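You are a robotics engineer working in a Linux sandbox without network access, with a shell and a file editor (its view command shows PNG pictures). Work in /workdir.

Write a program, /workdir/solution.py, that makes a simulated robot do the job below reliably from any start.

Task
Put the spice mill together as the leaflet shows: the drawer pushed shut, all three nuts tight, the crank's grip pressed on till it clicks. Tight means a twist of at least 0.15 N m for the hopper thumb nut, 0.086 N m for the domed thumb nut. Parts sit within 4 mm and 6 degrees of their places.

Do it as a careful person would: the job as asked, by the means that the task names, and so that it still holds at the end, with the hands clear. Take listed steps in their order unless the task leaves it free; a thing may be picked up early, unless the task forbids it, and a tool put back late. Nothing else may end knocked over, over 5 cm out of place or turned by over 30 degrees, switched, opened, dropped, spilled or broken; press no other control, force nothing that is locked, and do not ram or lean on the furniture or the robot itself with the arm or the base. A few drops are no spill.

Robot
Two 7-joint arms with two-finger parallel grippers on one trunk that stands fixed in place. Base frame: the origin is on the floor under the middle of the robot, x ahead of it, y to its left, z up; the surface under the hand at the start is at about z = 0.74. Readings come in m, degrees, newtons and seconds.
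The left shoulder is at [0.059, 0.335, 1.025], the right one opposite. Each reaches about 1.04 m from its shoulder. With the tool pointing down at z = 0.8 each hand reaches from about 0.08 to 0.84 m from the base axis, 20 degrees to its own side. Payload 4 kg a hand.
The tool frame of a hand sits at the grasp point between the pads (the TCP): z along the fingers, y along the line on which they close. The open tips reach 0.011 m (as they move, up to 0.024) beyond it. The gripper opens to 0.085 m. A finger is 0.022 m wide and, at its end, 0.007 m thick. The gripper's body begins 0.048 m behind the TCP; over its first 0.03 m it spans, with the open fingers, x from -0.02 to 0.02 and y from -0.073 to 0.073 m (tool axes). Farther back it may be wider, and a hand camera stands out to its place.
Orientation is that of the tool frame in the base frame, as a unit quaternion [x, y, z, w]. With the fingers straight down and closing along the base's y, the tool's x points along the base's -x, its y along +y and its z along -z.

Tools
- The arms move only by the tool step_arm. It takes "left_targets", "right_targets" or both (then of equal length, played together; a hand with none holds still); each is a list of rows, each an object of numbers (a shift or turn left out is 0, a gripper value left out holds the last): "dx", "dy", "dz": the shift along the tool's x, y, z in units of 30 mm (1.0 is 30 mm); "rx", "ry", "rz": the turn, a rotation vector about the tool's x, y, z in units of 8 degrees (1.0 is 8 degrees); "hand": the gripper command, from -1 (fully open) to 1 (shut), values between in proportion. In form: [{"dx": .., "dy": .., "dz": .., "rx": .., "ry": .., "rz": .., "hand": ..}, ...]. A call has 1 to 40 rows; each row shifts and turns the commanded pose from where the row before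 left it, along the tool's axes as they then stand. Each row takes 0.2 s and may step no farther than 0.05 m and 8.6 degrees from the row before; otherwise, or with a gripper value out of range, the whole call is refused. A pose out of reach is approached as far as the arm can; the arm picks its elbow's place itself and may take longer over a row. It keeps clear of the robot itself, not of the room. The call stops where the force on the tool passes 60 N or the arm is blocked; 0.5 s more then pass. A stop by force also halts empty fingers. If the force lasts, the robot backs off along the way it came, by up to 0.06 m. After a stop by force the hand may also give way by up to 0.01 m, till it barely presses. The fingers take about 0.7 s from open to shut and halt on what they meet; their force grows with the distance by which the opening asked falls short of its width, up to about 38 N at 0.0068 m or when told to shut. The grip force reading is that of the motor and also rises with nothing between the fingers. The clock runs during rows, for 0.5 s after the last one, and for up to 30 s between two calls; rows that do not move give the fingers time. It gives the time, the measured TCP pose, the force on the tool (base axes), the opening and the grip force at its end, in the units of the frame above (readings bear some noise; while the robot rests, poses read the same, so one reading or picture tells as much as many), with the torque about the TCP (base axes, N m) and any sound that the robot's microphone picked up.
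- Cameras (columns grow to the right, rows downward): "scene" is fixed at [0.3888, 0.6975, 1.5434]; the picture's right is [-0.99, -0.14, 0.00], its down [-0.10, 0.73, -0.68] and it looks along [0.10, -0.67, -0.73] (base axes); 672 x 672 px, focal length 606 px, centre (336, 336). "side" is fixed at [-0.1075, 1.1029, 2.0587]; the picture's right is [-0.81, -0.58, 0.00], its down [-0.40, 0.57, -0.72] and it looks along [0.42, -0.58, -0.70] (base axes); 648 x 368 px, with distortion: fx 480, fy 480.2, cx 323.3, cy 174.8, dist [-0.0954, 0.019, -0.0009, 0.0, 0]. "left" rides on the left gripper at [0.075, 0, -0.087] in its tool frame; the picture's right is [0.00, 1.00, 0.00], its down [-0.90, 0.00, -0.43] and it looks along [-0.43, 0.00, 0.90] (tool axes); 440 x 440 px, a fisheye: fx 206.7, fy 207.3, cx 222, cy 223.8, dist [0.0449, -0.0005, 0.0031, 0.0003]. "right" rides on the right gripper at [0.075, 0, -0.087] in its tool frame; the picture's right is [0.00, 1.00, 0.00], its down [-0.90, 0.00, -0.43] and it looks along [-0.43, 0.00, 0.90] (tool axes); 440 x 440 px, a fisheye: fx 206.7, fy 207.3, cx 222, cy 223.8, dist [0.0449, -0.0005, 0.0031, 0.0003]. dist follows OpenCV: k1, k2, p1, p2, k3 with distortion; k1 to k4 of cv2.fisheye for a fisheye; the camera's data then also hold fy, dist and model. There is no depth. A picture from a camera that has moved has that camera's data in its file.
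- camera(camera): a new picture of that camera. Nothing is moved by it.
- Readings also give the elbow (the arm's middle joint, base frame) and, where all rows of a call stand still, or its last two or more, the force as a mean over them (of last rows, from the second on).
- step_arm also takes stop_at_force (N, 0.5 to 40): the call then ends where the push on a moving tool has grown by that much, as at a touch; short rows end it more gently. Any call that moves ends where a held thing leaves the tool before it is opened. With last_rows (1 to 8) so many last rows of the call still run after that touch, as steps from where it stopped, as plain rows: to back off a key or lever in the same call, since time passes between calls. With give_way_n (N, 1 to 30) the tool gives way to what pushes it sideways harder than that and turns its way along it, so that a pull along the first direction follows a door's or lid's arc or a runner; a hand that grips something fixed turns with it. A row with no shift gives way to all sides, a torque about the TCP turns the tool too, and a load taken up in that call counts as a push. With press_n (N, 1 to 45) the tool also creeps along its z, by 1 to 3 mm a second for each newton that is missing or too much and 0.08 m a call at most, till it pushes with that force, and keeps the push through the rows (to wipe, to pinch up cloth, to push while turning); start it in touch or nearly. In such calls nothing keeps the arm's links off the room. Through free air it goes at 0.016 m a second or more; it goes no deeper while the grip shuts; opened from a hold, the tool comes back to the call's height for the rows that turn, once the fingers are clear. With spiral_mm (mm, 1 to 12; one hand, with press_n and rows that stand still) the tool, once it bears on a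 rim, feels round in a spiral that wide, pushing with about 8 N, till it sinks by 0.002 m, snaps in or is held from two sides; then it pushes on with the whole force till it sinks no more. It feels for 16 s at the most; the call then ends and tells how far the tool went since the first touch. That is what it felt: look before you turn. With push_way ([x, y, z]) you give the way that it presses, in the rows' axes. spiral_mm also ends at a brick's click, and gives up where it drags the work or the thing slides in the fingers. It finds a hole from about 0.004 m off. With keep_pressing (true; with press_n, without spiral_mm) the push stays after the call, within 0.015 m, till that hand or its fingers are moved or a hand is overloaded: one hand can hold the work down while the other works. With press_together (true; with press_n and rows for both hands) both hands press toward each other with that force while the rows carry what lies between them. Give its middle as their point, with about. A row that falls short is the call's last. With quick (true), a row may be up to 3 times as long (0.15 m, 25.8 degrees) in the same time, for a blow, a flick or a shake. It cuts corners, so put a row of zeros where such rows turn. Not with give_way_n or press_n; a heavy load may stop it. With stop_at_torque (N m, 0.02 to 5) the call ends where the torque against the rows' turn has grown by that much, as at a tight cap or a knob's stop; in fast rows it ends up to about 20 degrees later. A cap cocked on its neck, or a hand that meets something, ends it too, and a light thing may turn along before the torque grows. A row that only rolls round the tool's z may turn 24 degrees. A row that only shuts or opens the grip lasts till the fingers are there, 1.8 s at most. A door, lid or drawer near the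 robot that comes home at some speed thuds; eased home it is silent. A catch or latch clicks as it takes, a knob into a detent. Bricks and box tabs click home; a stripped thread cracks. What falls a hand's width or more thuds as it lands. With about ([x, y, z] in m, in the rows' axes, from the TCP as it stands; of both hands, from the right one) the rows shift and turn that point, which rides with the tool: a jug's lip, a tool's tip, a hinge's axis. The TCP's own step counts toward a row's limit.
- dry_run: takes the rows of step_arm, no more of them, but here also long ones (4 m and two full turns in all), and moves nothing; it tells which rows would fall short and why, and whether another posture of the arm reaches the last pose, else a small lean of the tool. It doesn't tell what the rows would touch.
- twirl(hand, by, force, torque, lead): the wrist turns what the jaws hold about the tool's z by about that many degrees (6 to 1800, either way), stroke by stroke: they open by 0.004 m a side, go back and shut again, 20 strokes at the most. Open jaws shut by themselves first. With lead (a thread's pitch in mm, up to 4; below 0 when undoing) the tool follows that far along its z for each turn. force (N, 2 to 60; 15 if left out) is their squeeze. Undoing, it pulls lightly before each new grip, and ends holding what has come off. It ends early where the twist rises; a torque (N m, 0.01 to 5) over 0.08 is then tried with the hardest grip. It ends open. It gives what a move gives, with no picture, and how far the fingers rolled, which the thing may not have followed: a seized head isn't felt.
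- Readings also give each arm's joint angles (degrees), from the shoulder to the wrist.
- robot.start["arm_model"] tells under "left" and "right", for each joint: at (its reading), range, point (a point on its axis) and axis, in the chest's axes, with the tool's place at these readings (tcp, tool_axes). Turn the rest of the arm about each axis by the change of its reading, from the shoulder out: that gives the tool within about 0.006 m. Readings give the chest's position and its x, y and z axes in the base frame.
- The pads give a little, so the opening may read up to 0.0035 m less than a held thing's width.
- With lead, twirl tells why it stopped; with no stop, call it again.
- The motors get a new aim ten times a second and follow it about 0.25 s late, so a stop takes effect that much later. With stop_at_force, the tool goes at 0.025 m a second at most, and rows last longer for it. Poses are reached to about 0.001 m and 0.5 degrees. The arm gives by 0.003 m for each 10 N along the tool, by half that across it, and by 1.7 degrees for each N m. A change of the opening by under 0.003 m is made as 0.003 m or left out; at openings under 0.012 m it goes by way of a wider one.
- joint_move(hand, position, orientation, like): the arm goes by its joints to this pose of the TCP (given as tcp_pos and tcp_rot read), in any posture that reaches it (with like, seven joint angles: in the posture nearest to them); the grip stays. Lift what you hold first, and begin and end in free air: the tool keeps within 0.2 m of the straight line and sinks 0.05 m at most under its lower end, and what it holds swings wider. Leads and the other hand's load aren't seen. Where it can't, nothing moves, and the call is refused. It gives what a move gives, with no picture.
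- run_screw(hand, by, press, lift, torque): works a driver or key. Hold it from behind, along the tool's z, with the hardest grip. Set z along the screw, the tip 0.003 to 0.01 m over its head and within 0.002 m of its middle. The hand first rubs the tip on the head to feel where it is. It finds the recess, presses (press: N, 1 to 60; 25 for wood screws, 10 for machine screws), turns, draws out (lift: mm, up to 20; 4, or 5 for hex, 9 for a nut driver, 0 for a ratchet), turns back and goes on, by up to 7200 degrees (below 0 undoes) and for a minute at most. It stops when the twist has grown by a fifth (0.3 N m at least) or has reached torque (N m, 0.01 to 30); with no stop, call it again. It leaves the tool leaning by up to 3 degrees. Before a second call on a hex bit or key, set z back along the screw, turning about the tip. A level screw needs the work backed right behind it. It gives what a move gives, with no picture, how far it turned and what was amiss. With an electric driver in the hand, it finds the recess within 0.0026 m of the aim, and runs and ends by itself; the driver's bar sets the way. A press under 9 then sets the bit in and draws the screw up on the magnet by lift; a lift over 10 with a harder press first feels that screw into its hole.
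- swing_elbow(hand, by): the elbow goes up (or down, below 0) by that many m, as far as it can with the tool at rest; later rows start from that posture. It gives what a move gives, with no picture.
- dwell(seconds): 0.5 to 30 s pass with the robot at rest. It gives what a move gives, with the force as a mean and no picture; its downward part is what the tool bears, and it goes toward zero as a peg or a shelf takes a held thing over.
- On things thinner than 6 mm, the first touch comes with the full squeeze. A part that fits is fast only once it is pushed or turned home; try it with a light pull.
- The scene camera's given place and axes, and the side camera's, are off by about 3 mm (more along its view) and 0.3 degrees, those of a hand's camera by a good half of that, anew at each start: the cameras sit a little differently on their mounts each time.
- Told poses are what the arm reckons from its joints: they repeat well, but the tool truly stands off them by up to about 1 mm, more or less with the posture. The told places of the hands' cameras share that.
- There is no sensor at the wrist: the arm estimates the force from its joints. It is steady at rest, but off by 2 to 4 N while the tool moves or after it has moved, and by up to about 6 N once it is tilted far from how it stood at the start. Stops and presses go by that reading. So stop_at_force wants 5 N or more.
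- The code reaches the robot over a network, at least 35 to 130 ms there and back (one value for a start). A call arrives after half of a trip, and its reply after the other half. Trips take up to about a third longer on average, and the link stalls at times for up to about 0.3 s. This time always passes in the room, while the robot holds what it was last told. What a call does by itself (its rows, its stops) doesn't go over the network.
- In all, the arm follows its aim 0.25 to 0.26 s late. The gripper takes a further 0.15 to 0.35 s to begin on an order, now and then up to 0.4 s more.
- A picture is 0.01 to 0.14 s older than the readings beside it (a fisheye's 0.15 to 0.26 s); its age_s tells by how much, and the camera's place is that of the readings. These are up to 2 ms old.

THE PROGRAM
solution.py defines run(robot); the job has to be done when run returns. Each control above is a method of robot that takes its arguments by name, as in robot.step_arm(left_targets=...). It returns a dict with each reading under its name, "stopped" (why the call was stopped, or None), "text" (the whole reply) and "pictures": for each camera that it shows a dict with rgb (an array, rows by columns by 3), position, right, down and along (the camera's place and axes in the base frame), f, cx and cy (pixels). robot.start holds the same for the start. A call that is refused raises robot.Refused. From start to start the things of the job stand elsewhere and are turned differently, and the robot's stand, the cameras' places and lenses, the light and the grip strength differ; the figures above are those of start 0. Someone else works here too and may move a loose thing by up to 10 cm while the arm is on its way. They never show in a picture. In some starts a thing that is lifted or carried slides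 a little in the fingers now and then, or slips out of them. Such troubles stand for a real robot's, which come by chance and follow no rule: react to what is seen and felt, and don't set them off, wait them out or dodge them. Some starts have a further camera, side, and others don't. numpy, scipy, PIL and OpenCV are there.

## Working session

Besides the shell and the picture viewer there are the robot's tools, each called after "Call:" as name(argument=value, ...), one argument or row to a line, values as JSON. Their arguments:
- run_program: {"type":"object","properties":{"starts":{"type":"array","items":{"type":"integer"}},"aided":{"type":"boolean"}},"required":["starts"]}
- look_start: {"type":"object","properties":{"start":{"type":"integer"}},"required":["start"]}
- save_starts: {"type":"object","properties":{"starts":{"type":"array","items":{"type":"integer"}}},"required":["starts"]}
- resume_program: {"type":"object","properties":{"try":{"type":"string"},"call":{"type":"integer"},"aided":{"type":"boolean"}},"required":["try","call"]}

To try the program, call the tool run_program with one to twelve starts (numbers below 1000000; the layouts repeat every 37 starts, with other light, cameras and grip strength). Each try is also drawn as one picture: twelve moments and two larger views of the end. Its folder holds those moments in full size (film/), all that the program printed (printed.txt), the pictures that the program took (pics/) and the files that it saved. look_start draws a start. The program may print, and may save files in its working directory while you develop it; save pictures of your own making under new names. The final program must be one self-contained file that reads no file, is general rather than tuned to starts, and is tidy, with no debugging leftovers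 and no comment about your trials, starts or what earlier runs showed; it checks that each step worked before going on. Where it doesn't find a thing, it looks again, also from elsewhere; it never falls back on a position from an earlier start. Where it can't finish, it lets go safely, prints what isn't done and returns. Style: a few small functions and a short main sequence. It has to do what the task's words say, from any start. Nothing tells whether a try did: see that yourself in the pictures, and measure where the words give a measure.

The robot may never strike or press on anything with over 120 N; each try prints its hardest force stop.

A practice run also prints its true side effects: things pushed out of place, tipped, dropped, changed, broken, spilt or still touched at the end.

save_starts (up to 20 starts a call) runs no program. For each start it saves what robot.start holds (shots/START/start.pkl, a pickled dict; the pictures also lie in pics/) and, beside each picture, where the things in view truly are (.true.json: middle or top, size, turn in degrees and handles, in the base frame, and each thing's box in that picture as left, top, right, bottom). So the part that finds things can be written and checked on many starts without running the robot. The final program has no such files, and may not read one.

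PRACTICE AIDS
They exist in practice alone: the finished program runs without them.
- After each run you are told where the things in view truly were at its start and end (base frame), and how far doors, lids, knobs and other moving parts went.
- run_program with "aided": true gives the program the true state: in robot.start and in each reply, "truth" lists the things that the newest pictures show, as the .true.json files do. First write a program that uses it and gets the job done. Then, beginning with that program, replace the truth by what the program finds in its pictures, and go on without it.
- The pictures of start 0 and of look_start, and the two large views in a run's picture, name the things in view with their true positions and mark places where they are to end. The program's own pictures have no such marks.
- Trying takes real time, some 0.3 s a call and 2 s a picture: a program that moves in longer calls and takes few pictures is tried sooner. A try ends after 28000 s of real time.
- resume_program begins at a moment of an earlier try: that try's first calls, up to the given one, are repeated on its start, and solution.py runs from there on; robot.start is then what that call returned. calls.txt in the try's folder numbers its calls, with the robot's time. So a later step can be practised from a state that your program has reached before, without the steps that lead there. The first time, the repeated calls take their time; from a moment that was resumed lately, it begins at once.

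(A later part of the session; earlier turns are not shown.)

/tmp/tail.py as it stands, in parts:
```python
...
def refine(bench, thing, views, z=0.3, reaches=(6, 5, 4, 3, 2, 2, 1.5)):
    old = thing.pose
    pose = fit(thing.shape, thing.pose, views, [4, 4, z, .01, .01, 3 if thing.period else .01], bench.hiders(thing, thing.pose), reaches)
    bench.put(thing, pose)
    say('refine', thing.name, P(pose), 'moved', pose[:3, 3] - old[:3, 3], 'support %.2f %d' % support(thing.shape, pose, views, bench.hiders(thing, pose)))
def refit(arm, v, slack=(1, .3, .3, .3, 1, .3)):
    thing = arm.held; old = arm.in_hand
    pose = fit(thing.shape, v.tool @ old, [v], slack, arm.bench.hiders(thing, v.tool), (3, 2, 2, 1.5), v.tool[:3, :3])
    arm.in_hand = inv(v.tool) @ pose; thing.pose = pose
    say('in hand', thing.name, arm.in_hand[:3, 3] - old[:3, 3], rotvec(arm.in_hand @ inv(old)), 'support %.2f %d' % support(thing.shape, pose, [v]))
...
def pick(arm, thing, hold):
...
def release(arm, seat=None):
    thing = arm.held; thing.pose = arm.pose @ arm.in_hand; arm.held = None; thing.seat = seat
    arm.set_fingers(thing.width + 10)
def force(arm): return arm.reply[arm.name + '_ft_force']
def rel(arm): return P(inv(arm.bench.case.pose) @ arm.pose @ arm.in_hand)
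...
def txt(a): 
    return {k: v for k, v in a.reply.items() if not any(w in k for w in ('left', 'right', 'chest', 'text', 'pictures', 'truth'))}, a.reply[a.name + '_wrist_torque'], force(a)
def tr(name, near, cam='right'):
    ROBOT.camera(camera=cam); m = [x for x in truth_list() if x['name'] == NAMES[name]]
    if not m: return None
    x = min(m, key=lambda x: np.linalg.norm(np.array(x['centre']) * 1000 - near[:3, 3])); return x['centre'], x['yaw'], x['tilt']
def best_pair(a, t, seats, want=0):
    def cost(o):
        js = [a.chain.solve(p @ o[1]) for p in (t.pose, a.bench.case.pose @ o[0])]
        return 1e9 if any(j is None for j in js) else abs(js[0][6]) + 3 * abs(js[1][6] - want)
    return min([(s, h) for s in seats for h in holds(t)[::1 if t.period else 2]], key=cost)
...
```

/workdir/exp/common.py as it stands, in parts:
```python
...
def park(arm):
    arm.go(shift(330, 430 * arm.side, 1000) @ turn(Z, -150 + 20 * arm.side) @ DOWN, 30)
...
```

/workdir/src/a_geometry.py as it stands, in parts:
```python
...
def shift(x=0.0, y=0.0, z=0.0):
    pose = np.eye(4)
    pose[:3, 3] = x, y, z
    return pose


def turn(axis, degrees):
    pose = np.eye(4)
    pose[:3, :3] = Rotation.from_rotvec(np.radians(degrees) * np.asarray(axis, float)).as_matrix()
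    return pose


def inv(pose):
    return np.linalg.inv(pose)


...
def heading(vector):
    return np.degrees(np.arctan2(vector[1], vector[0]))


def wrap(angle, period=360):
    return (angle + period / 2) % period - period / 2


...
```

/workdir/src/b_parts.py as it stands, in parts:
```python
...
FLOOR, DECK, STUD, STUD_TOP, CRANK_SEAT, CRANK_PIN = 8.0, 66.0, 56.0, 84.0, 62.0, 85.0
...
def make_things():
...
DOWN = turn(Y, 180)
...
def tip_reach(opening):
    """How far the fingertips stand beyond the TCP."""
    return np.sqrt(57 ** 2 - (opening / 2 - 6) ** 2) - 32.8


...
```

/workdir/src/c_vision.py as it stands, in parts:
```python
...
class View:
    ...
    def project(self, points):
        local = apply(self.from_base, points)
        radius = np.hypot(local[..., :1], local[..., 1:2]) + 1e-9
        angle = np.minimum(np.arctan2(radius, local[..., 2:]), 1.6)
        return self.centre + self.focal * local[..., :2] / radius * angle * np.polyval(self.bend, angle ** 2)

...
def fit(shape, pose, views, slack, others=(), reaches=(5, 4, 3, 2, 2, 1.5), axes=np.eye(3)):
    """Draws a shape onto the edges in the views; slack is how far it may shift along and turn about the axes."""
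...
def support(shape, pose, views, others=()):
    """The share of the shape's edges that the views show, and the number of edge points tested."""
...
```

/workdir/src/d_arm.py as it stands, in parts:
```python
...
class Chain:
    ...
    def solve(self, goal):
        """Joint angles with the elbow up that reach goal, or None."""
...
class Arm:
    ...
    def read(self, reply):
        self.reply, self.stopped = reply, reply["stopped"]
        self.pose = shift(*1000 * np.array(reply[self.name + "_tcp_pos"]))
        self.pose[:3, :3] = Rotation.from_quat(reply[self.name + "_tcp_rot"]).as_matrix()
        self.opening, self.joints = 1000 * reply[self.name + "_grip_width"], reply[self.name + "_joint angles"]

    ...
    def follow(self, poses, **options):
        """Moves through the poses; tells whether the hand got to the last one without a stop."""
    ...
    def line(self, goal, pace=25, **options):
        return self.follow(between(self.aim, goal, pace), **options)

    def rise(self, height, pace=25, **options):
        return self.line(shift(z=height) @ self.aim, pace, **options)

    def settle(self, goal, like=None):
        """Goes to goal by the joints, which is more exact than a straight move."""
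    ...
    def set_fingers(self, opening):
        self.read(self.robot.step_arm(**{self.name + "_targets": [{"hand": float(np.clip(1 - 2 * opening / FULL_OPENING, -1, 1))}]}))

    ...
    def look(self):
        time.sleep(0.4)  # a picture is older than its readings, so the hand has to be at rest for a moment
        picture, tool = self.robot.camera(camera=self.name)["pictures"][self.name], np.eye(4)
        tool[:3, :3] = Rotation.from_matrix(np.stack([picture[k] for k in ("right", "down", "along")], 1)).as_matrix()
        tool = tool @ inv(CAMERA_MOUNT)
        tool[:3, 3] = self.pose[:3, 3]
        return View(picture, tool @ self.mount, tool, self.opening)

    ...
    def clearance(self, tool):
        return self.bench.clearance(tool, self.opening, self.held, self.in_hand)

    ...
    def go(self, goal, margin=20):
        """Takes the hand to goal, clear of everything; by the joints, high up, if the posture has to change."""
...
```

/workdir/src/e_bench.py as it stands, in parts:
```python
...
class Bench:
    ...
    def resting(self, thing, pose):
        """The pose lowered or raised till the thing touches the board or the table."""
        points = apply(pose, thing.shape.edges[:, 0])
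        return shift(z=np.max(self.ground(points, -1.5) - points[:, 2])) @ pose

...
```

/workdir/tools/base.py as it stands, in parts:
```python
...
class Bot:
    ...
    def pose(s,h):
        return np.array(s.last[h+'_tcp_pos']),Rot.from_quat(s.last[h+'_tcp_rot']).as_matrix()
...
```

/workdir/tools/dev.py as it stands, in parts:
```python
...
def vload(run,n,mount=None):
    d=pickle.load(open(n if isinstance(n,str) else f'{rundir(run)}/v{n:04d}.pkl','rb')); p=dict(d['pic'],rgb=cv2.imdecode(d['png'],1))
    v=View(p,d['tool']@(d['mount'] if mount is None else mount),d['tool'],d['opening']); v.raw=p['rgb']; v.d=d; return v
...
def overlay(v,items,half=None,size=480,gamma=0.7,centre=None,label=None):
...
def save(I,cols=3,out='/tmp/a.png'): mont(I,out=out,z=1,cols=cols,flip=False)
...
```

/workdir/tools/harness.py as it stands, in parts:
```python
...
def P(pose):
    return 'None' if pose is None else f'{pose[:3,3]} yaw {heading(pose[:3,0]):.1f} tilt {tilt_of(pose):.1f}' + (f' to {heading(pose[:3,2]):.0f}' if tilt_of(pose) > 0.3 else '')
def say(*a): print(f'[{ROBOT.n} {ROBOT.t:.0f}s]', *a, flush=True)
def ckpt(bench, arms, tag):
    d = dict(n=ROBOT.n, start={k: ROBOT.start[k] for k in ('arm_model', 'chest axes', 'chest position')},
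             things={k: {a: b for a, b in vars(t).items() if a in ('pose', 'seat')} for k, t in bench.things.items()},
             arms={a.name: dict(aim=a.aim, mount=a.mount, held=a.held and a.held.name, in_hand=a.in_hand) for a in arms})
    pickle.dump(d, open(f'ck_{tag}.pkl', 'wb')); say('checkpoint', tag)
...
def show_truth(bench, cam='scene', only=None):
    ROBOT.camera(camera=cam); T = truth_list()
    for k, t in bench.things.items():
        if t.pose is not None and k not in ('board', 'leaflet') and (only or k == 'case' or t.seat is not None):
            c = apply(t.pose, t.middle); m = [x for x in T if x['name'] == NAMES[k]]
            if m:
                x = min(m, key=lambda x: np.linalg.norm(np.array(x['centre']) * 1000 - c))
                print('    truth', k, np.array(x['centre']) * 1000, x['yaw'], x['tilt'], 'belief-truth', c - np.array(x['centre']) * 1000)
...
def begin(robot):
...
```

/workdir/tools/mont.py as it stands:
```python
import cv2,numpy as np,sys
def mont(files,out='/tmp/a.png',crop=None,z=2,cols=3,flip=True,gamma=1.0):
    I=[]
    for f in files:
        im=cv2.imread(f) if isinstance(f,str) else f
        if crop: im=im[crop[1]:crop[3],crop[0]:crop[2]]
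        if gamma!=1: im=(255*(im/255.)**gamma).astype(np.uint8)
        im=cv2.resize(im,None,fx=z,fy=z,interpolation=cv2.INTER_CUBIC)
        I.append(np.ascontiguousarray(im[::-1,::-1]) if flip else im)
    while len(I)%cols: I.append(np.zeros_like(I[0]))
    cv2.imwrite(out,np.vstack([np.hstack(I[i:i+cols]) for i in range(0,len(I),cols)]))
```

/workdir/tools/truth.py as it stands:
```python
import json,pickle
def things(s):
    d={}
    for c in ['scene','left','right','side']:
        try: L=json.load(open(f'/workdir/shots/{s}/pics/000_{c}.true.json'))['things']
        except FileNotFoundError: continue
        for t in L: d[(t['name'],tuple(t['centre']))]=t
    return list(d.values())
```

```bash
cd /workdir; grep -v "truth \(drawer\|hopper\|ring\|second\)" $(ls -d runs/* | tail -1)/log.txt
```

```text
[208 541s] down [  0.1   0.3 139.6] yaw -0.2 tilt 0.2 [0.2, -0.6, 0.4] stopped in row 8 (right hand): the force on the tool changed by as much as was asked; the commanded pose now lies on the row's line, as far along as the tool got
[210 542s] turn [  0.1   0.3 139.6] yaw -16.2 tilt 0.2 ({'stopped': None, 'time': 542.0}, [0.1, -0.03, -0.04], [0.3, -1.0, 3.3]) ([0.528, -0.018, 0.861], -141.0, 0)
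[212 544s] turn [ -0.4   0.3 139.6] yaw -31.9 tilt 0.2 ({'stopped': None, 'time': 543.5}, [-0.02, -0.04, -0.02], [0.1, -0.8, 3.1]) ([0.527, -0.018, 0.861], -141.0, 0)
[214 545s] turn [ -0.1   0.2 139.6] yaw -48.1 tilt 0.4 to -103 ({'stopped': None, 'time': 544.9}, [-0.1, -0.04, -0.09], [0.7, 1.1, 2.8]) ([0.527, -0.018, 0.861], -141.0, 0)
[216 546s] turn [ -0.1  -0.1 139.5] yaw -64.2 tilt 0.3 ({'stopped': None, 'time': 546.3}, [-0.07, -0.03, 0.05], [-1.0, -0.2, 3.8]) ([0.528, -0.018, 0.861], -142.0, 0)
[218 548s] turn [ -0.6  -0.  139.6] yaw -79.8 tilt 0.3 to -146 ({'stopped': None, 'time': 547.7}, [0.04, -0.2, -0.1], [-0.6, 0.3, 3.3]) ([0.528, -0.018, 0.861], -146.0, 0)
[220 549s] turn [ -0.7   0.1 139.5] yaw -95.8 tilt 0.5 to -113 ({'stopped': None, 'time': 549.1}, [0.0, 0.03, -0.05], [0.8, 0.7, 3.6]) ([0.528, -0.018, 0.861], -148.0, 0)
[222 550s] turn [ -0.7  -0.  139.7] yaw -111.9 tilt 0.3 ({'stopped': None, 'time': 550.5}, [0.12, -0.12, -0.14], [0.9, -1.0, 2.6]) ([0.528, -0.018, 0.861], -150.0, 1)
[224 552s] turn [ -0.6  -0.1 139.7] yaw -127.8 tilt 0.6 to -108 ({'stopped': None, 'time': 551.9}, [0.0, 0.0, -0.16], [1.2, -0.2, 3.6]) ([0.528, -0.018, 0.861], -150.0, 1)
[228 558s] [ -0.1   0.5 139.3] yaw -0.3 tilt 0.8 to -91 ([0.528, -0.018, 0.861], -102.0, 0) ([0.527, -0.06, 0.901], -91.0, 1)
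[231 561s] refine case [527.2 -16.  752. ] yaw -90.4 tilt 0.0 moved [ 0.2  1.7 -0. ] support 0.62 274
[231 561s] refine crank [527.2 -13.2 879.9] yaw -88.6 tilt 0.0 moved [-0.   2.8 -0.1] support 0.40 282
[231 561s] [ -2.8  -0.1 127.9] yaw 1.8 tilt 0.0
    truth case [528. -19. 794.] -90.0 0 belief-truth [-0.4  2.6  0.4]
    truth crank [528. -61. 893.] -88.0 13 belief-truth [ 0.4  5.6 -3.2]
    truth spindle [528. -18. 861.] -101.0 1 belief-truth [-0.6  1.8 -0.3]
[237 568s] refine domed nut [ 343.5 -267.7  751.3] yaw -0.0 tilt 0.0 moved [-0.4 -0.9  0. ] support 0.83 110
[239 570s] refine domed nut [ 343.3 -267.9  751.4] yaw -0.0 tilt 0.0 moved [-0.1 -0.2  0.1] support 0.81 109
[242 574s] gripped 23.099999999999998 24.8
[244 575s] in hand domed nut [-0.3  0.  -0.1] [-0.   0.1 -0. ] support 0.70 69
[248 581s] in hand domed nut [ 0.2  0.  -0.1] [ 0.  -0.3  0. ] support 0.70 68
[248 581s] refine case [528.3 -18.2 752. ] yaw -90.5 tilt 0.0 moved [ 1.  -2.2 -0. ] support 0.76 304
[250 582s] in hand domed nut [ 0.  -0.  -0.1] [ 0.  -0.3  0. ] support 0.72 68
[250 582s] refine case [527.9 -18.7 752. ] yaw -90.4 tilt 0.0 moved [-0.3 -0.5 -0. ] support 0.72 304
[252 585s] down [ -0.6  -0.  151.4] yaw 30.2 tilt 0.3 [0.4, -0.3, 1.0] stopped in row 4 (right hand): the force on the tool changed by as much as was asked; the commanded pose now lies on the row's line, as far along as the tool got
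[253 586s] press [ -0.9   0.3 151.2] yaw 30.2 tilt 0.2 ({'stopped': None, 'time': 586.1}, [0.09, 0.11, -0.08], [0.2, 0.3, 3.2]) [30.0, 39.5, -6.5, 71.5, 4.3, 68.8, -36.6]
[255 605s] twirl [ -0.7  -0.5 150.5] yaw 30.2 tilt 0.5 to 106 ({'stopped': None, 'time': 605.2, 'fingers rolled': 180.0, 'strokes': 3}, [-0.11, 0.07, -0.02], [0.5, 0.0, 0.4]) 35.6 [30.9, 39.7, -4.9, 71.0, 3.3, 69.4, -36.0]
[257 606s] refine case [528.6 -17.9 752. ] yaw -90.4 tilt 0.0 moved [ 0.7  0.8 -0. ] support 0.75 285
[257 606s] refine domed nut [525.8 -16.1 892.3] yaw -60.4 tilt 0.0 moved [-2.9  1.8  0.3] support 0.61 109
[257 606s] refine crank [527.6 -17.4 880.1] yaw 158.5 tilt 0.0 moved [-1.   0.5  0.1] support 0.57 193
    truth case [528. -19. 794.] -90.0 0 belief-truth [1.  0.7 0.4]
    truth crank [489.  -3. 889.] 159.0 6 belief-truth [-0.7  0.9  1. ]
    truth spindle [528. -18. 861.] -110.0 0 belief-truth [ 0.8 -0.1 -0.3]
    truth domed nut [528. -18. 908.] 13.0 0 belief-truth [-2.   1.8 -5. ]
[258 606s] checkpoint dome_on
```

```bash
cd /workdir; cat > /tmp/r.py <<'E'
import sys; sys.path.insert(0,'/workdir/tools')
from dev import *
T=make_things(); I=[]
for run,n,p in [('016',182,(527.3,-18,888)),('016',204,(527.3,-18,890)),('016',209,(527.3,-18,890)),('011',83,(509.4,113.2,822)),('011',100,(529.3,-20.5,888)),('011',128,(529.3,-20.5,888))]:
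    v=vload(run,n); c=v.project(np.array(p,float)); I.append(overlay(v,[],half=36,centre=c,size=400,label=n) if 0 else None)
    z=400/72; M=np.array([[-z,0,200+z*c[0]],[0,-z,200+z*c[1]]]); I[-1]=cv2.warpAffine((255*(v.raw[:,:,::-1]/255.)**0.7).astype(np.uint8),M,(400,400),flags=cv2.INTER_CUBIC)
save(I)
E
python3 /tmp/r.py
```

```text
(no output)
```

View /tmp/a.png

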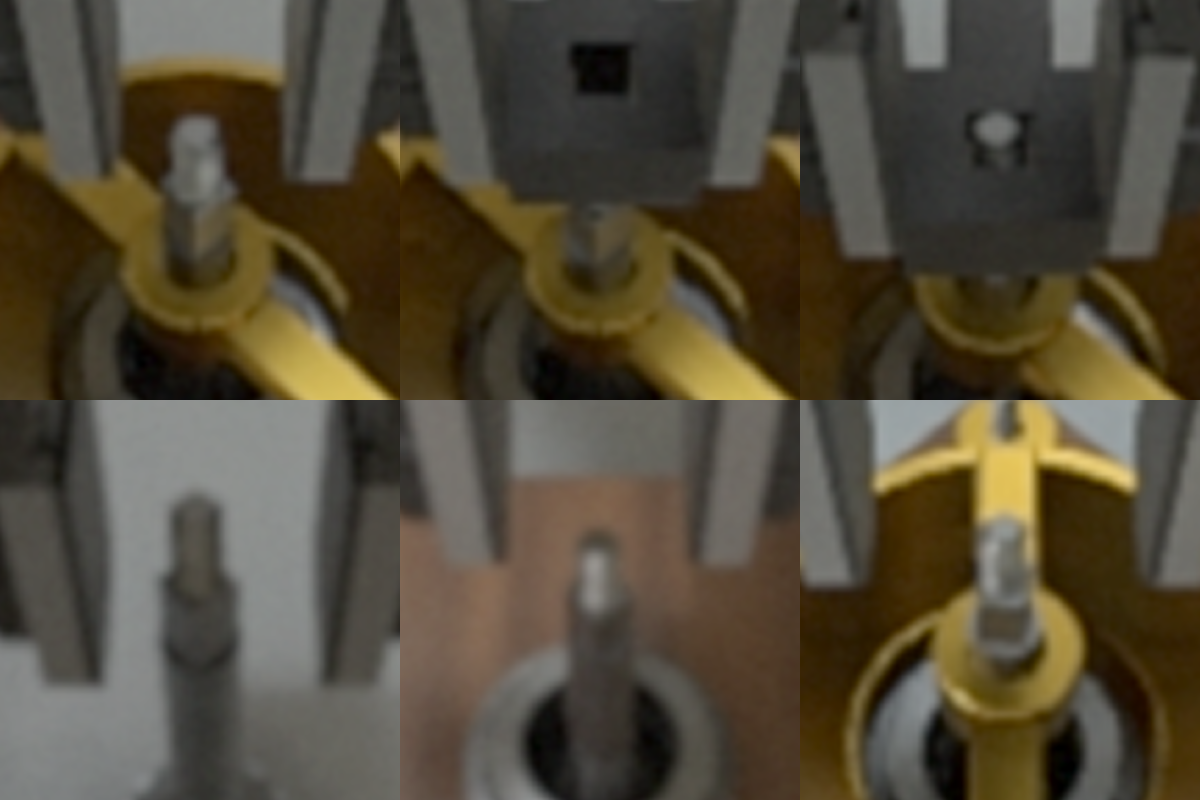

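```bash
cd /workdir; cat > exp/e10.py <<'E'
def zrel(a): return (inv(a.bench.case.pose) @ a.pose @ a.in_hand)[2, 3]
def run(robot):
    global ARMS
    bench, arms = begin(robot); L, R = ARMS = arms; T = bench.things; case = bench.case; d = T['drawer']
    try:
        a = R; sp = T['spindle']
        c = T['crank']; seat, h = best_pair(a, c, [shift(z=DECK + CRANK_SEAT)])
        a.set_fingers(18)
        hr = h.copy(); hr[:3, 3] = 0
        pinch = lambda yaw: shift(*sp.pose[:3, 3] - case.pose[:3, 3]) @ case.pose @ shift(z=64 + 24.2) @ turn(Z, yaw) @ hr
        a.go(shift(z=25) @ pinch(0)); v = a.look(); refine(bench, case, [v], .01); refine(bench, sp, [v], .01, (3, 2, 2, 1.5))
        a.line(pinch(0), 5, stop_at_force=6)
        for yaw in (0, 45, 22):
            a.line(pinch(yaw)); a.set_fingers(0); a.follow([a.aim] * 3); say('pinch', yaw, a.opening, tr('spindle', case.pose))
            if a.opening < 7.9: break
            a.set_fingers(18)
        a.line(pinch(0)); a.set_fingers(18); say(tr('spindle', case.pose)); a.rise(25)
        sp.pose = shift(*sp.pose[:3, 3] - case.pose[:3, 3]) @ case.pose
        v = a.look(); refine(bench, case, [v], .01); refine(bench, sp, [v], .01, (3, 2, 2, 1.5)); sp.seat = inv(case.pose) @ sp.pose; say('spindle seat', sp.seat[:3, 3])
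        seat = shift(*sp.seat[:2, 3], DECK + CRANK_SEAT)
        pick(a, c, h)
        at = lambda dz, dx=0, dy=0, yaw=0: case.pose @ shift(dx, dy, dz) @ seat @ turn(Z, yaw) @ inv(a.in_hand)
        a.go(at(28), 10); v = a.look(); refit(a, v); refine(bench, case, [v], .01); a.settle(at(26))
        for dx, dy in [(0, 0), (0.8, 0), (0, -0.8), (-.6, .6), (0, 0)]:
            a.settle(at(14, dx, dy)); a.line(at(-1, dx, dy), 2, stop_at_force=5); say('down', dx, dy, rel(a))
            for k in range(4):
                if zrel(a) < 131: break
                base = a.aim
                a.follow([base @ shift(1.2 * np.cos(u) * min(1, u), 1.2 * np.sin(u) * min(1, u)) @ turn(Z, 3 * np.sin(u * 1.5)) for u in np.arange(1, 13) * np.pi / 3] + [base], press_n=3); say('   wobble', rel(a), force(a), tr('spindle', case.pose))
        release(a, seat); a.rise(50)
        v = a.look(); refine(bench, case, [v], .01); refine(bench, c, [v], 1); say(P(inv(case.pose) @ c.pose)); show_truth(bench); ckpt(bench, arms, 'crank')
        t = T['domed nut']; t.pose = shift(*t.pose[:3, 3])
        seat, h = best_pair(a, t, [seat @ shift(z=12) @ turn(Z, k) for k in range(0, 360, 30)], -45)
        pick(a, t, h)
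        a.go(at(18), 10)
        for k in range(2):
            v = a.look(); refit(a, v); refine(bench, case, [v], .01); a.settle(at(14))
        a.line(at(0), 2, stop_at_force=5); say('down', rel(a), force(a), a.stopped)
        a.follow([a.aim] * 4, press_n=4); say('press', rel(a), txt(a), a.joints)
        a.follow([a.aim @ turn(Z, 10 * (i + 1)) for i in range(6)], press_n=4); say('turn', rel(a), txt(a), a.joints)
        release(a, inv(case.pose) @ a.pose @ a.in_hand); a.rise(50); v = a.look(); show_truth(bench)
        c.pose = max((c.pose @ turn(Z, k) for k in range(0, 360, 4)), key=lambda p: support(c.shape, p, [v])[0]); refine(bench, c, [v], 1); c.seat = inv(case.pose) @ c.pose
        ckpt(bench, arms, 'dome_on')
    except Exception: traceback.print_exc(file=sys.stdout)
E
./b e10 runs/011_start27/ck_hopper.pkl
```

```text
847 lines
```

Call:
resume_program(
  try="011_start27",
  call=128,
  aided=true,
)

```text
start 27: the program ran to its end; ended at 311 s after 91 calls; force stops 0; side effects: none; picture: runs/018_start27/film.png
truly, at the start (base frame, m): mill case middle [0.523, -0.019, 0.794], turned -91.0 degrees; mill drawer middle [0.498, 0.271, 0.774], turned -177.0 degrees; grinding ring middle [0.625, 0.145, 0.76], turned -179.0 degrees; mill spindle middle [0.509, 0.113, 0.795], turned -50.0 degrees; hopper middle [0.576, -0.21, 0.779], turned -91.0 degrees; mill crank middle [0.407, -0.185, 0.77], turned -91.0 degrees; hopper thumb nut middle [0.681, -0.225, 0.748], turned -2.0 degrees; hopper thumb nut middle [0.651, -0.107, 0.76], turned 159.0 degrees; domed thumb nut middle [0.344, -0.267, 0.762], turned -105.0 degrees; crank grip middle [0.47, -0.133, 0.765], turned -21.0 degrees; grey work board middle [0.488, -0.019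, 0.75], turned -91.0 degrees; leaflet middle [0.811, 0.095, 0.873], turned -90.0 degrees
truly, at the end (base frame, m): mill case middle [0.529, -0.02, 0.794], turned -89.0 degrees; mill drawer middle [0.515, -0.02, 0.782], turned -89.0 degrees; grinding ring middle [0.53, -0.02, 0.826], turned 91.0 degrees; mill spindle middle [0.531, -0.02, 0.861], turned 176.0 degrees; hopper middle [0.53, -0.02, 0.845], turned 136.0 degrees; mill crank middle [0.528, -0.062, 0.887], turned -94.0 degrees; hopper thumb nut middle [0.681, -0.225, 0.748], turned -2.0 degrees; hopper thumb nut middle [0.651, -0.107, 0.76], turned 159.0 degrees; domed thumb nut middle [0.531, -0.02, 0.909], turned 136.0 degrees; crank grip middle [0.47, -0.131, 0.764], turned 14.0 degrees; grey work board middle [0.488, -0.019, 0.75], turned -91.0 degrees; leaflet middle [0.811, 0.095, 0.873], turned -90.0 degrees
```

```bash
cd /workdir; grep -v "truth \(drawer\|hopper\|ring\|second\)" $(ls -d runs/* | tail -1)/log.txt
```

```text
[133 208s] refine case [528.9 -19.9 752. ] yaw -89.3 tilt 0.0 moved [-0.6  0.1 -0. ] support 0.67 350
[133 208s] refine spindle [529.2 -19.8 818. ] yaw -89.3 tilt 0.0 moved [0.4 0.  0. ] support 0.49 116
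[138 214s] pinch 0 10.0 ([0.529, -0.02, 0.861], -140.0, 0)
[143 219s] pinch 45 7.2 ([0.529, -0.02, 0.861], -133.0, 1)
[146 222s] ([0.529, -0.02, 0.861], -178.0, 0)
[148 223s] refine case [528.7 -19.9 752. ] yaw -89.3 tilt 0.0 moved [-0.1 -0.1 -0. ] support 0.63 340
[148 223s] refine spindle [529.5 -19.9 818. ] yaw -89.3 tilt 0.0 moved [0.7 0.  0. ] support 0.52 116
[148 223s] spindle seat [-0.   0.7 66. ]
[153 229s] refine crank [ 406.7 -143.1  760.2] yaw -90.9 tilt 0.0 moved [-0.8 -0.3  0. ] support 0.69 290
[155 231s] refine crank [ 406.6 -143.   760.2] yaw -90.9 tilt 0.0 moved [-0.1  0.1  0. ] support 0.69 231
[158 234s] gripped 22.0 25.3
[160 236s] in hand crank [-0.3 -0.1 -0. ] [-0.   0.2  0.1] support 0.62 133
[164 241s] in hand crank [ 0.1  0.  -0. ] [ 0.  -0.1 -0.1] support 0.66 133
[164 241s] refine case [528.7 -19.8 752. ] yaw -89.3 tilt 0.0 moved [ 0.   0.1 -0. ] support 0.70 392
[167 246s] down 0 0 [ -0.2   1.1 128.2] yaw 0.3 tilt 0.3
[169 248s] down 0.8 0 [  0.8   0.8 139.4] yaw -0.2 tilt 0.3 to -163
[171 251s]    wobble [  0.5   0.7 139.3] yaw 0.3 tilt 0.2 [-1.1, -1.1, 3.7] ([0.53, -0.02, 0.861], -178.0, 0)
[173 254s]    wobble [  0.6   0.7 133.4] yaw 0.3 tilt 0.2 [0.3, 0.1, 0.3] ([0.53, -0.02, 0.861], -179.0, 0)
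[175 258s]    wobble [  0.6   0.6 128.1] yaw 0.1 tilt 0.3 [1.2, 1.1, 2.9] ([0.53, -0.02, 0.861], -178.0, 0)
[177 260s] down 0 -0.8 [ -0.2   0.  139.4] yaw -0.0 tilt 0.2
[179 263s]    wobble [ -0.   -0.2 139.4] yaw 0.1 tilt 0.2 [-0.3, 0.0, 2.7] ([0.53, -0.02, 0.861], -178.0, 0)
[181 266s]    wobble [  0.1  -0.3 139.4] yaw -0.0 tilt 0.1 [0.7, 0.8, 1.3] ([0.53, -0.02, 0.861], -178.0, 0)
[183 270s]    wobble [ -0.1  -0.3 139.4] yaw 0.3 tilt 0.2 [0.4, 0.5, 0.8] ([0.53, -0.019, 0.861], -178.0, 0)
[185 273s]    wobble [ -0.2  -0.1 139.4] yaw -0.0 tilt 0.1 [-0.2, 0.5, 2.5] ([0.53, -0.019, 0.861], -178.0, 0)
[187 276s] down -0.6 0.6 [ -0.5   1.3 128.1] yaw -0.0 tilt 0.1
[189 279s] down 0 0 [  0.    0.8 127.9] yaw -0.0 tilt 0.1
[192 281s] refine case [528.5 -19.3 752. ] yaw -89.2 tilt 0.0 moved [-0.2  0.5  0. ] support 0.70 285
[192 281s] refine crank [529.3 -16.1 880.1] yaw -89.3 tilt 0.0 moved [0.1 3.2 0.1] support 0.56 272
[192 281s] [ -3.2   0.9 128.1] yaw -0.1 tilt 0.0
    truth case [529. -20. 794.] -89.0 0 belief-truth [-0.1  0.3  0.4]
    truth crank [530. -63. 887.] -89.0 5 belief-truth [0.  4.7 2.9]
    truth spindle [530. -20. 862.] -179.0 2 belief-truth [-0.6  0.5 -1.3]
[193 281s] checkpoint crank
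[198 288s] refine domed nut [ 343.4 -267.4  751.3] yaw -0.0 tilt 0.0 moved [-0.5 -0.6  0. ] support 0.84 110
[200 290s] refine domed nut [ 343.3 -267.8  751.4] yaw -0.0 tilt 0.0 moved [-0.  -0.4  0.1] support 0.81 109
[203 294s] gripped 23.099999999999998 24.6
[205 295s] in hand domed nut [-0.4 -0.  -0.1] [-0.   0.2  0. ] support 0.72 68
[209 300s] in hand domed nut [ 0.2  0.  -0.1] [ 0.  -0.1 -0. ] support 0.63 68
[209 300s] refine case [529.7 -19.7 752. ] yaw -89.3 tilt 0.0 moved [ 1.2 -0.3 -0. ] support 0.65 327
[211 302s] in hand domed nut [ 0.1  0.  -0.1] [ 0.  -0.2 -0. ] support 0.66 68
[211 302s] refine case [530.  -20.1 752. ] yaw -89.2 tilt 0.0 moved [ 0.2 -0.5 -0. ] support 0.75 386
[213 304s] down [ -0.4   0.2 152.4] yaw 29.9 tilt 0.1 [-0.2, -0.2, 2.2] stopped in row 4 (right hand): the force on the tool changed by as much as was asked; the commanded pose now lies on the row's line, as far along as the tool got
[214 306s] press [ -0.2   1.2 152.3] yaw 29.9 tilt 0.2 ({'stopped': None, 'time': 305.8}, [0.07, -0.16, 0.01], [-0.7, 0.2, 4.2]) [34.1, 39.5, 1.8, 70.7, -1.2, 69.7, -31.5]
[215 308s] turn [ -0.4   0.3 145.7] yaw -30.0 tilt 0.4 to -84 ({'stopped': None, 'time': 307.9}, [0.09, -0.04, 0.05], [-0.1, -0.4, 0.6]) [42.1, 40.0, 16.3, 72.1, -10.9, 69.0, -84.7]
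    truth case [529. -20. 794.] -89.0 0 belief-truth [ 1.3 -0.5  0.4]
    truth crank [528. -62. 887.] -94.0 4 belief-truth [ 3.5 -0.3  2.8]
    truth spindle [531. -20. 861.] 176.0 1 belief-truth [-0.1 -0.3 -0.3]
    truth domed nut [531. -20. 909.] 136.0 1 belief-truth [-0.7 -0.  -0.6]
[219 310s] refine crank [530.7 -20.2 879.9] yaw -92.6 tilt 0.0 moved [ 0.  -0.1 -0.1] support 0.58 312
[219 310s] checkpoint dome_on
```

```bash
cd /workdir; cat >> exp/common.py <<'E'
def zrel(a): return (inv(a.bench.case.pose) @ a.pose @ a.in_hand)[2, 3]
E
cat > exp/e11.py <<'E'
def run(robot):
    global ARMS
    bench, arms = begin(robot); L, R = ARMS = arms; T = bench.things; case = bench.case; d = T['drawer']
    try:
        c, t = T['crank'], T['domed nut']
        cage = lambda lean, k: c.pose @ shift(CRANK_PIN, 0, 0) @ turn(Y, lean) @ turn(Z, k) @ DOWN @ shift(z=8 - tip_reach(22))
        for lean in (50, 60, 70):
            for k in (0, 180): say(lean, k, R.chain.solve(cage(lean, k)))
        goal = min([cage(lean, k) for lean in (60,) for k in (0, 180) if R.chain.solve(cage(lean, k)) is not None], key=lambda p: p[2, 0])
        R.set_fingers(40); R.go(goal @ shift(z=-35)); v = R.look(); R.line(goal, 6, stop_at_force=6); R.set_fingers(22); R.look()
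        L.set_fingers(38)
        tops = [case.pose @ shift(*t.seat[:3, 3]) @ turn(Z, k) @ shift(z=3 + tip_reach(24)) @ DOWN for k in range(0, 360, 15)]
        top = min(tops, key=lambda p: abs(wrap(heading(p[:3, 0]) - 45 - heading(-c.pose[:3, 0]))))
        say(L.chain.solve(top))
        L.go(shift(z=30) @ top); v = L.look(); refine(bench, case, [v], .01); refine(bench, t, [v], .3)
        top[:2, 3] = t.pose[:2, 3]
        L.line(top, 5, stop_at_force=6); L.settle(top); ckpt(bench, arms, 'both')
        for by, tq in [(1800, 0.15), (720, 0.15), (180, 0.45)]:
            L.read(ROBOT.twirl(hand='left', by=by, lead=1.0, force=15, torque=tq)); L.aim = L.pose; say('twirl', P(L.pose), txt(L), L.opening, L.joints)
            show_truth(bench, 'left')
        L.rise(50); R.set_fingers(40); R.line(R.aim @ shift(z=-35)); show_truth(bench); park(L)
        g = T['grip']; a = R; a.set_fingers(60)
        a.go(shift(470, -131, 830) @ turn(Z, -130) @ DOWN); v = a.look()
        cands = [bench.resting(g, shift(470, -131, 0) @ turn(Z, k) @ turn(Y, 78) @ shift(*-g.middle)) for k in range(0, 360, 20)]
        cands = [fit(g.shape, p, [v], [4, 4, .3, .01, .01, 10]) for p in cands]
        g.pose = max(cands, key=lambda p: support(g.shape, p, [v])[0]); say(P(g.pose), support(g.shape, g.pose, [v]))
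        ckpt(bench, arms, 'dome')
    except Exception: traceback.print_exc(file=sys.stdout)
E
./b e11 runs/018_start27/ck_dome_on.pkl
```

```text
832 lines
```

Call:
resume_program(
  try="018_start27",
  call=219,
  aided=true,
)

```text
start 27: the program ran to its end; ended at 323 s after 9 calls; force stops 0; side effects: none; picture: runs/019_start27/film.png
truly, at the start (base frame, m): mill case middle [0.523, -0.019, 0.794], turned -91.0 degrees; mill drawer middle [0.498, 0.271, 0.774], turned -177.0 degrees; grinding ring middle [0.625, 0.145, 0.76], turned -179.0 degrees; mill spindle middle [0.509, 0.113, 0.795], turned -50.0 degrees; hopper middle [0.576, -0.21, 0.779], turned -91.0 degrees; mill crank middle [0.407, -0.185, 0.77], turned -91.0 degrees; hopper thumb nut middle [0.681, -0.225, 0.748], turned -2.0 degrees; hopper thumb nut middle [0.651, -0.107, 0.76], turned 159.0 degrees; domed thumb nut middle [0.344, -0.267, 0.762], turned -105.0 degrees; crank grip middle [0.47, -0.133, 0.765], turned -21.0 degrees; grey work board middle [0.488, -0.019, 0.75], turned -91.0 degrees; leaflet middle [0.811, 0.095, 0.873], turned -90.0 degrees
truly, at the end (base frame, m): mill case middle [0.529, -0.02, 0.794], turned -89.0 degrees; mill drawer middle [0.515, -0.02, 0.782], turned -89.0 degrees; grinding ring middle [0.53, -0.02, 0.826], turned 91.0 degrees; mill spindle middle [0.531, -0.02, 0.861], turned 177.0 degrees; hopper middle [0.53, -0.02, 0.845], turned 136.0 degrees; mill crank middle [0.528, -0.062, 0.887], turned -93.0 degrees; hopper thumb nut middle [0.681, -0.225, 0.748], turned -2.0 degrees; hopper thumb nut middle [0.651, -0.107, 0.76], turned 159.0 degrees; domed thumb nut middle [0.531, -0.02, 0.909], turned 136.0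 degrees; crank grip middle [0.47, -0.131, 0.764], turned 14.0 degrees; grey work board middle [0.488, -0.019, 0.75], turned -91.0 degrees; leaflet middle [0.811, 0.095, 0.873], turned -90.0 degrees
```

```bash
cd /workdir; grep -v "truth \(drawer\|hopper\|ring\|second\)" $(ls -d runs/* | tail -1)/log.txt
```

```text
[219 0s] 50 0 [-16.3  42.6 -20.  103.4 -52.7  48.6 129.4]
[219 0s] 50 180 [-16.4  42.6 -20.  103.5 -52.7  48.6 -50.6]
[219 0s] 60 0 [-20.3  48.4 -20.  104.  -60.5  54.3 141.6]
[219 0s] 60 180 [-20.4  48.4 -20.  104.1 -60.6  54.3 -38.4]
[219 0s] 70 0 [-23.3  55.2 -20.  103.3 -65.3  61.  150.7]
[219 0s] 70 180 [-23.3  55.2 -20.  103.4 -65.3  61.  -29.3]
[228 323s] None
Traceback (most recent call last):
  File "solution.py", line 819, in run
    L.go(shift(z=30) @ top); v = L.look(); refine(bench, case, [v], .01); refine(bench, t, [v], .3)
    ~~~~^^^^^^^^^^^^^^^^^^^
  File "solution.py", line 589, in go
    raise Trouble(f"the {self.name} hand does not reach where it is needed")
<run_path>.Trouble: the left hand does not reach where it is needed
```

```bash
cd /workdir; python3 - <<'E'
s=open('exp/e11.py').read()
s=s.replace("abs(wrap(heading(p[:3, 0]) - 45 - heading(-c.pose[:3, 0])))","abs(wrap(heading(p[:3, 0]) - 45 - heading(c.pose[:3, 0])))").replace("        for lean in (50, 60, 70):\n            for k in (0, 180): say(lean, k, R.chain.solve(cage(lean, k)))\n","")
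open('exp/e11.py','w').write(s)
E
./b e11 runs/018_start27/ck_dome_on.pkl
```

```text
830 lines
```

Call:
resume_program(
  try="018_start27",
  call=219,
  aided=true,
)

```text
start 27: the program ran to its end; ended at 494 s after 33 calls; force stops 0; side effects: none; picture: runs/020_start27/film.png
truly, at the start (base frame, m): mill case middle [0.523, -0.019, 0.794], turned -91.0 degrees; mill drawer middle [0.498, 0.271, 0.774], turned -177.0 degrees; grinding ring middle [0.625, 0.145, 0.76], turned -179.0 degrees; mill spindle middle [0.509, 0.113, 0.795], turned -50.0 degrees; hopper middle [0.576, -0.21, 0.779], turned -91.0 degrees; mill crank middle [0.407, -0.185, 0.77], turned -91.0 degrees; hopper thumb nut middle [0.681, -0.225, 0.748], turned -2.0 degrees; hopper thumb nut middle [0.651, -0.107, 0.76], turned 159.0 degrees; domed thumb nut middle [0.344, -0.267, 0.762], turned -105.0 degrees; crank grip middle [0.47, -0.133, 0.765], turned -21.0 degrees; grey work board middle [0.488, -0.019, 0.75], turned -91.0 degrees; leaflet middle [0.811, 0.095, 0.873], turned -90.0 degrees
truly, at the end (base frame, m): mill case middle [0.529, -0.02, 0.794], turned -89.0 degrees; mill drawer middle [0.515, -0.02, 0.782], turned -89.0 degrees; grinding ring middle [0.53, -0.02, 0.826], turned 91.0 degrees; mill spindle middle [0.53, -0.02, 0.861], turned 176.0 degrees; hopper middle [0.53, -0.019, 0.845], turned 136.0 degrees; mill crank middle [0.528, -0.062, 0.888], turned -93.0 degrees; hopper thumb nut middle [0.681, -0.225, 0.748], turned -2.0 degrees; hopper thumb nut middle [0.651, -0.107, 0.76], turned 159.0 degrees; domed thumb nut middle [0.53, -0.02, 0.904], turned 153.0 degrees; crank grip middle [0.47, -0.131, 0.764], turned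 14.0 degrees; grey work board middle [0.488, -0.019, 0.75], turned -91.0 degrees; leaflet middle [0.811, 0.095, 0.873], turned -90.0 degrees
```

```bash
cd /workdir; grep -v "truth \(drawer\|hopper\|ring\|second\)" $(ls -d runs/* | tail -1)/log.txt
```

```text
[228 323s] [ 27.   44.8 -20.   64.5  14.6  73.   -1.7]
[232 329s] refine case [529.5 -20.1 752. ] yaw -89.2 tilt 0.0 moved [-0.5  0.1 -0. ] support 0.69 262
[232 329s] refine domed nut [530.6 -19.7 897.7] yaw -119.2 tilt 0.4 to -173 moved [ 0.8 -0.   0. ] support 0.68 111
[234 332s] checkpoint both
[235 395s] twirl [530.1 -19.4 923.1] yaw 135.9 tilt 179.5 to -8 ({'stopped': None, 'time': 395.4, 'fingers rolled': 900.0, 'strokes': 6}, [0.09, 0.08, 0.01], [0.9, -0.7, 1.9]) 36.8 [15.3, 51.6, -49.6, 64.8, 37.9, 78.4, 164.0]
    truth case [529. -20. 794.] -89.0 0 belief-truth [ 0.9 -0.4  0.4]
    truth crank [528. -63. 887.] -93.0 4 belief-truth [0.5 0.7 2.7]
    truth spindle [530. -20. 861.] 176.0 0 belief-truth [ 0.4 -0.2 -0.3]
    truth domed nut [530. -20. 906.] -35.0 0 belief-truth [0.6 0.  2.4]
[237 453s] twirl [528.9 -18.8 921.3] yaw 135.7 tilt 179.6 to -41 ({'stopped': None, 'time': 453.3, 'fingers rolled': 720.0, 'strokes': 5}, [-0.05, 0.23, -0.01], [1.6, 0.6, -0.3]) 35.6 [15.5, 51.1, -48.2, 65.2, 36.5, 77.6, 165.0]
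    truth case [529. -20. 794.] -89.0 0 belief-truth [ 0.9 -0.4  0.4]
    truth crank [528. -62. 887.] -93.0 4 belief-truth [ 0.5 -0.3  2.7]
    truth spindle [530. -19. 861.] 176.0 1 belief-truth [ 0.4 -1.2 -0.3]
    truth domed nut [530. -20. 904.] -29.0 1 belief-truth [0.6 0.  4.4]
[239 472s] twirl [529.4 -19.5 920.6] yaw 135.7 tilt 179.7 to -49 ({'stopped': None, 'time': 472.1, 'fingers rolled': 180.0, 'strokes': 2}, [0.0, 0.07, -0.05], [0.0, 0.8, 1.3]) 35.6 [15.8, 51.2, -47.9, 64.9, 36.4, 77.7, 165.1]
    truth case [529. -20. 794.] -89.0 0 belief-truth [ 0.9 -0.4  0.4]
    truth crank [528. -62. 888.] -93.0 4 belief-truth [ 0.5 -0.3  1.7]
    truth spindle [530. -20. 861.] 176.0 0 belief-truth [ 0.4 -0.2 -0.3]
    truth domed nut [530. -20. 903.] 153.0 0 belief-truth [0.6 0.  5.4]
    truth case [529. -20. 794.] -89.0 0 belief-truth [ 0.9 -0.4  0.4]
    truth crank [528. -62. 888.] -93.0 4 belief-truth [ 0.5 -0.3  1.7]
    truth spindle [530. -20. 861.] 176.0 0 belief-truth [ 0.4 -0.2 -0.3]
    truth domed nut [530. -20. 904.] 153.0 0 belief-truth [0.6 0.  4.4]
[252 494s] [ 486.3 -138.3  760.6] yaw 156.1 tilt 78.0 to 156 (np.float64(0.8337240685654559), 86)
[252 494s] checkpoint dome
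```

```bash
cd /workdir; cat >> exp/common.py <<'E'
def side_hold(t, lean, k, bite): return shift(z=t.waist) @ turn(Y, -lean) @ turn(Z, k) @ DOWN @ shift(z=bite - tip_reach(t.width))
E
cat > exp/e12.py <<'E'
def run(robot):
    global ARMS
    bench, arms = begin(robot); L, R = ARMS = arms; T = bench.things; case = bench.case; d = T['drawer']
    try:
        g = T['grip']; a = R; c, t = T['crank'], T['domed nut']
        best = None
        for lean in (30, 40, 50):
            for k in (0, 180):
                h = side_hold(g, lean, k, 6)
                for hd in range(0, 360, 30):
                    dest = shift(420, -170 + 0 * hd, 752) @ shift(60, -60) @ turn(Z, hd)
                    js = [a.chain.solve(p @ h) for p in (g.pose, dest)]
                    if any(j is None for j in js): continue
                    cl = [bench.clearance(p @ h, w, without=(g,)) for p in (g.pose, dest) for w in (g.width, g.width + 14)]
                    s = min(cl) - 0.01 * sum(abs(j[6]) + abs(j[4]) for j in js)
                    if best is None or s > best[0]: best = s, lean, k, hd, h, dest, cl, js
        say(best[:4], best[6:]); h, dest = best[4:6]
        a.set_fingers(g.width + 14); a.go(shift(z=35) @ g.pose @ h); v = a.look()
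        g.pose = fit(g.shape, g.pose, [v], [4, 4, .3, .01, .01, 10]); say(P(g.pose), support(g.shape, g.pose, [v]))
        a.line(g.pose @ h, 5, stop_at_force=6); a.settle(g.pose @ h); a.set_fingers(0); say('gripped', a.opening)
        a.held, a.in_hand = g, inv(h); a.rise(15, 5); refit(a, a.look(), (1, .3, 1, .3, 4, .3))
        a.go(shift(z=12) @ dest @ inv(a.in_hand), 10); refit(a, a.look(), (1, .3, 1, .3, 4, .3))
        a.line(shift(z=-1) @ dest @ inv(a.in_hand), 3, stop_at_force=5); say(P(a.pose @ a.in_hand), a.stopped); release(a); a.line(a.aim @ shift(z=-30)); say(tr('grip', dest))
        g.pose = shift(*g.pose[:2, 3], 752)
        cage = c.pose @ shift(CRANK_PIN, 0, 0) @ turn(Y, 60) @ DOWN @ shift(z=8 - tip_reach(22))
        goal = min([cage, cage @ turn(Z, 180)], key=lambda p: p[2, 0])
        R.set_fingers(40); R.go(goal @ shift(z=-35)); R.line(goal, 6, stop_at_force=6); R.set_fingers(22)
        L.set_fingers(38)
        top = shift(530, -19.5, 898.5 - 5 + 3 + tip_reach(24)) @ turn(Z, 150) @ DOWN; say(L.chain.solve(top))
        L.go(shift(z=30) @ top); L.line(top, 5, stop_at_force=6); L.settle(top)
        for by, tq in [(720, 0.15), (180, 0.45)]:
            L.read(ROBOT.twirl(hand='left', by=by, lead=1.0, force=15, torque=tq)); L.aim = L.pose; say('twirl', P(L.pose), txt(L), L.opening, L.joints)
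            show_truth(bench, 'left')
        L.rise(50); R.set_fingers(40); R.line(R.aim @ shift(z=-35)); show_truth(bench); park(L)
        seat, h = best_pair(a, g, [c.seat @ shift(CRANK_PIN, 0, 6) @ turn(Z, k) for k in range(0, 360, 30)])
        pick(a, g, h)
        at = lambda dz: c.pose @ inv(c.seat) @ seat @ shift(z=dz) @ inv(a.in_hand)
        a.go(at(24), 10)
        for k in range(2):
            v = a.look(); refit(a, v); refine(bench, c, [v], .5); a.settle(at(17))
        ckpt(bench, arms, 'grip_above')
        hz = lambda: (inv(c.pose) @ a.pose @ a.in_hand)[:3, 3]
        a.line(at(-1), 2, stop_at_force=5); say('down', hz(), force(a), a.stopped)
        for f in (6, 10, 15, 20, 25, 30):
            a.follow([a.aim] * 5, press_n=f); say('press', f, hz(), txt(a), tr('grip', c.pose), tr('crank', c.pose))
            if 'click' in a.reply['text']: say(a.reply['text'][-300:]); break
        release(a, seat); a.rise(50); a.look(); show_truth(bench)
    except Exception: traceback.print_exc(file=sys.stdout)
E
./b e12 runs/020_start27/ck_dome.pkl
```

```text
853 lines
```

Call:
resume_program(
  try="020_start27",
  call=252,
  aided=true,
)

```text
start 27: the program ran to its end; ended at 665 s after 83 calls; force stops 0; side effects: none; picture: runs/021_start27/film.png
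truly, at the start (base frame, m): mill case middle [0.523, -0.019, 0.794], turned -91.0 degrees; mill drawer middle [0.498, 0.271, 0.774], turned -177.0 degrees; grinding ring middle [0.625, 0.145, 0.76], turned -179.0 degrees; mill spindle middle [0.509, 0.113, 0.795], turned -50.0 degrees; hopper middle [0.576, -0.21, 0.779], turned -91.0 degrees; mill crank middle [0.407, -0.185, 0.77], turned -91.0 degrees; hopper thumb nut middle [0.681, -0.225, 0.748], turned -2.0 degrees; hopper thumb nut middle [0.651, -0.107, 0.76], turned 159.0 degrees; domed thumb nut middle [0.344, -0.267, 0.762], turned -105.0 degrees; crank grip middle [0.47, -0.133, 0.765], turned -21.0 degrees; grey work board middle [0.488, -0.019, 0.75], turned -91.0 degrees; leaflet middle [0.811, 0.095, 0.873], turned -90.0 degrees
truly, at the end (base frame, m): mill case middle [0.534, -0.016, 0.794], turned -89.0 degrees; mill drawer middle [0.52, -0.016, 0.782], turned -89.0 degrees; grinding ring middle [0.534, -0.015, 0.826], turned 91.0 degrees; mill spindle middle [0.534, -0.017, 0.862], turned 172.0 degrees; hopper middle [0.534, -0.017, 0.845], turned 136.0 degrees; mill crank middle [0.533, -0.061, 0.888], turned -92.0 degrees; hopper thumb nut middle [0.681, -0.225, 0.748], turned -2.0 degrees; hopper thumb nut middle [0.651, -0.107, 0.76], turned 159.0 degrees; domed thumb nut middle [0.534, -0.02, 0.903], turned 16.0 degrees; crank grip middle [0.532, -0.105, 0.9], turned -141.0 degrees; grey work board middle [0.488, -0.019, 0.75], turned -91.0 degrees; leaflet middle [0.811, 0.095, 0.873], turned -90.0 degrees
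```

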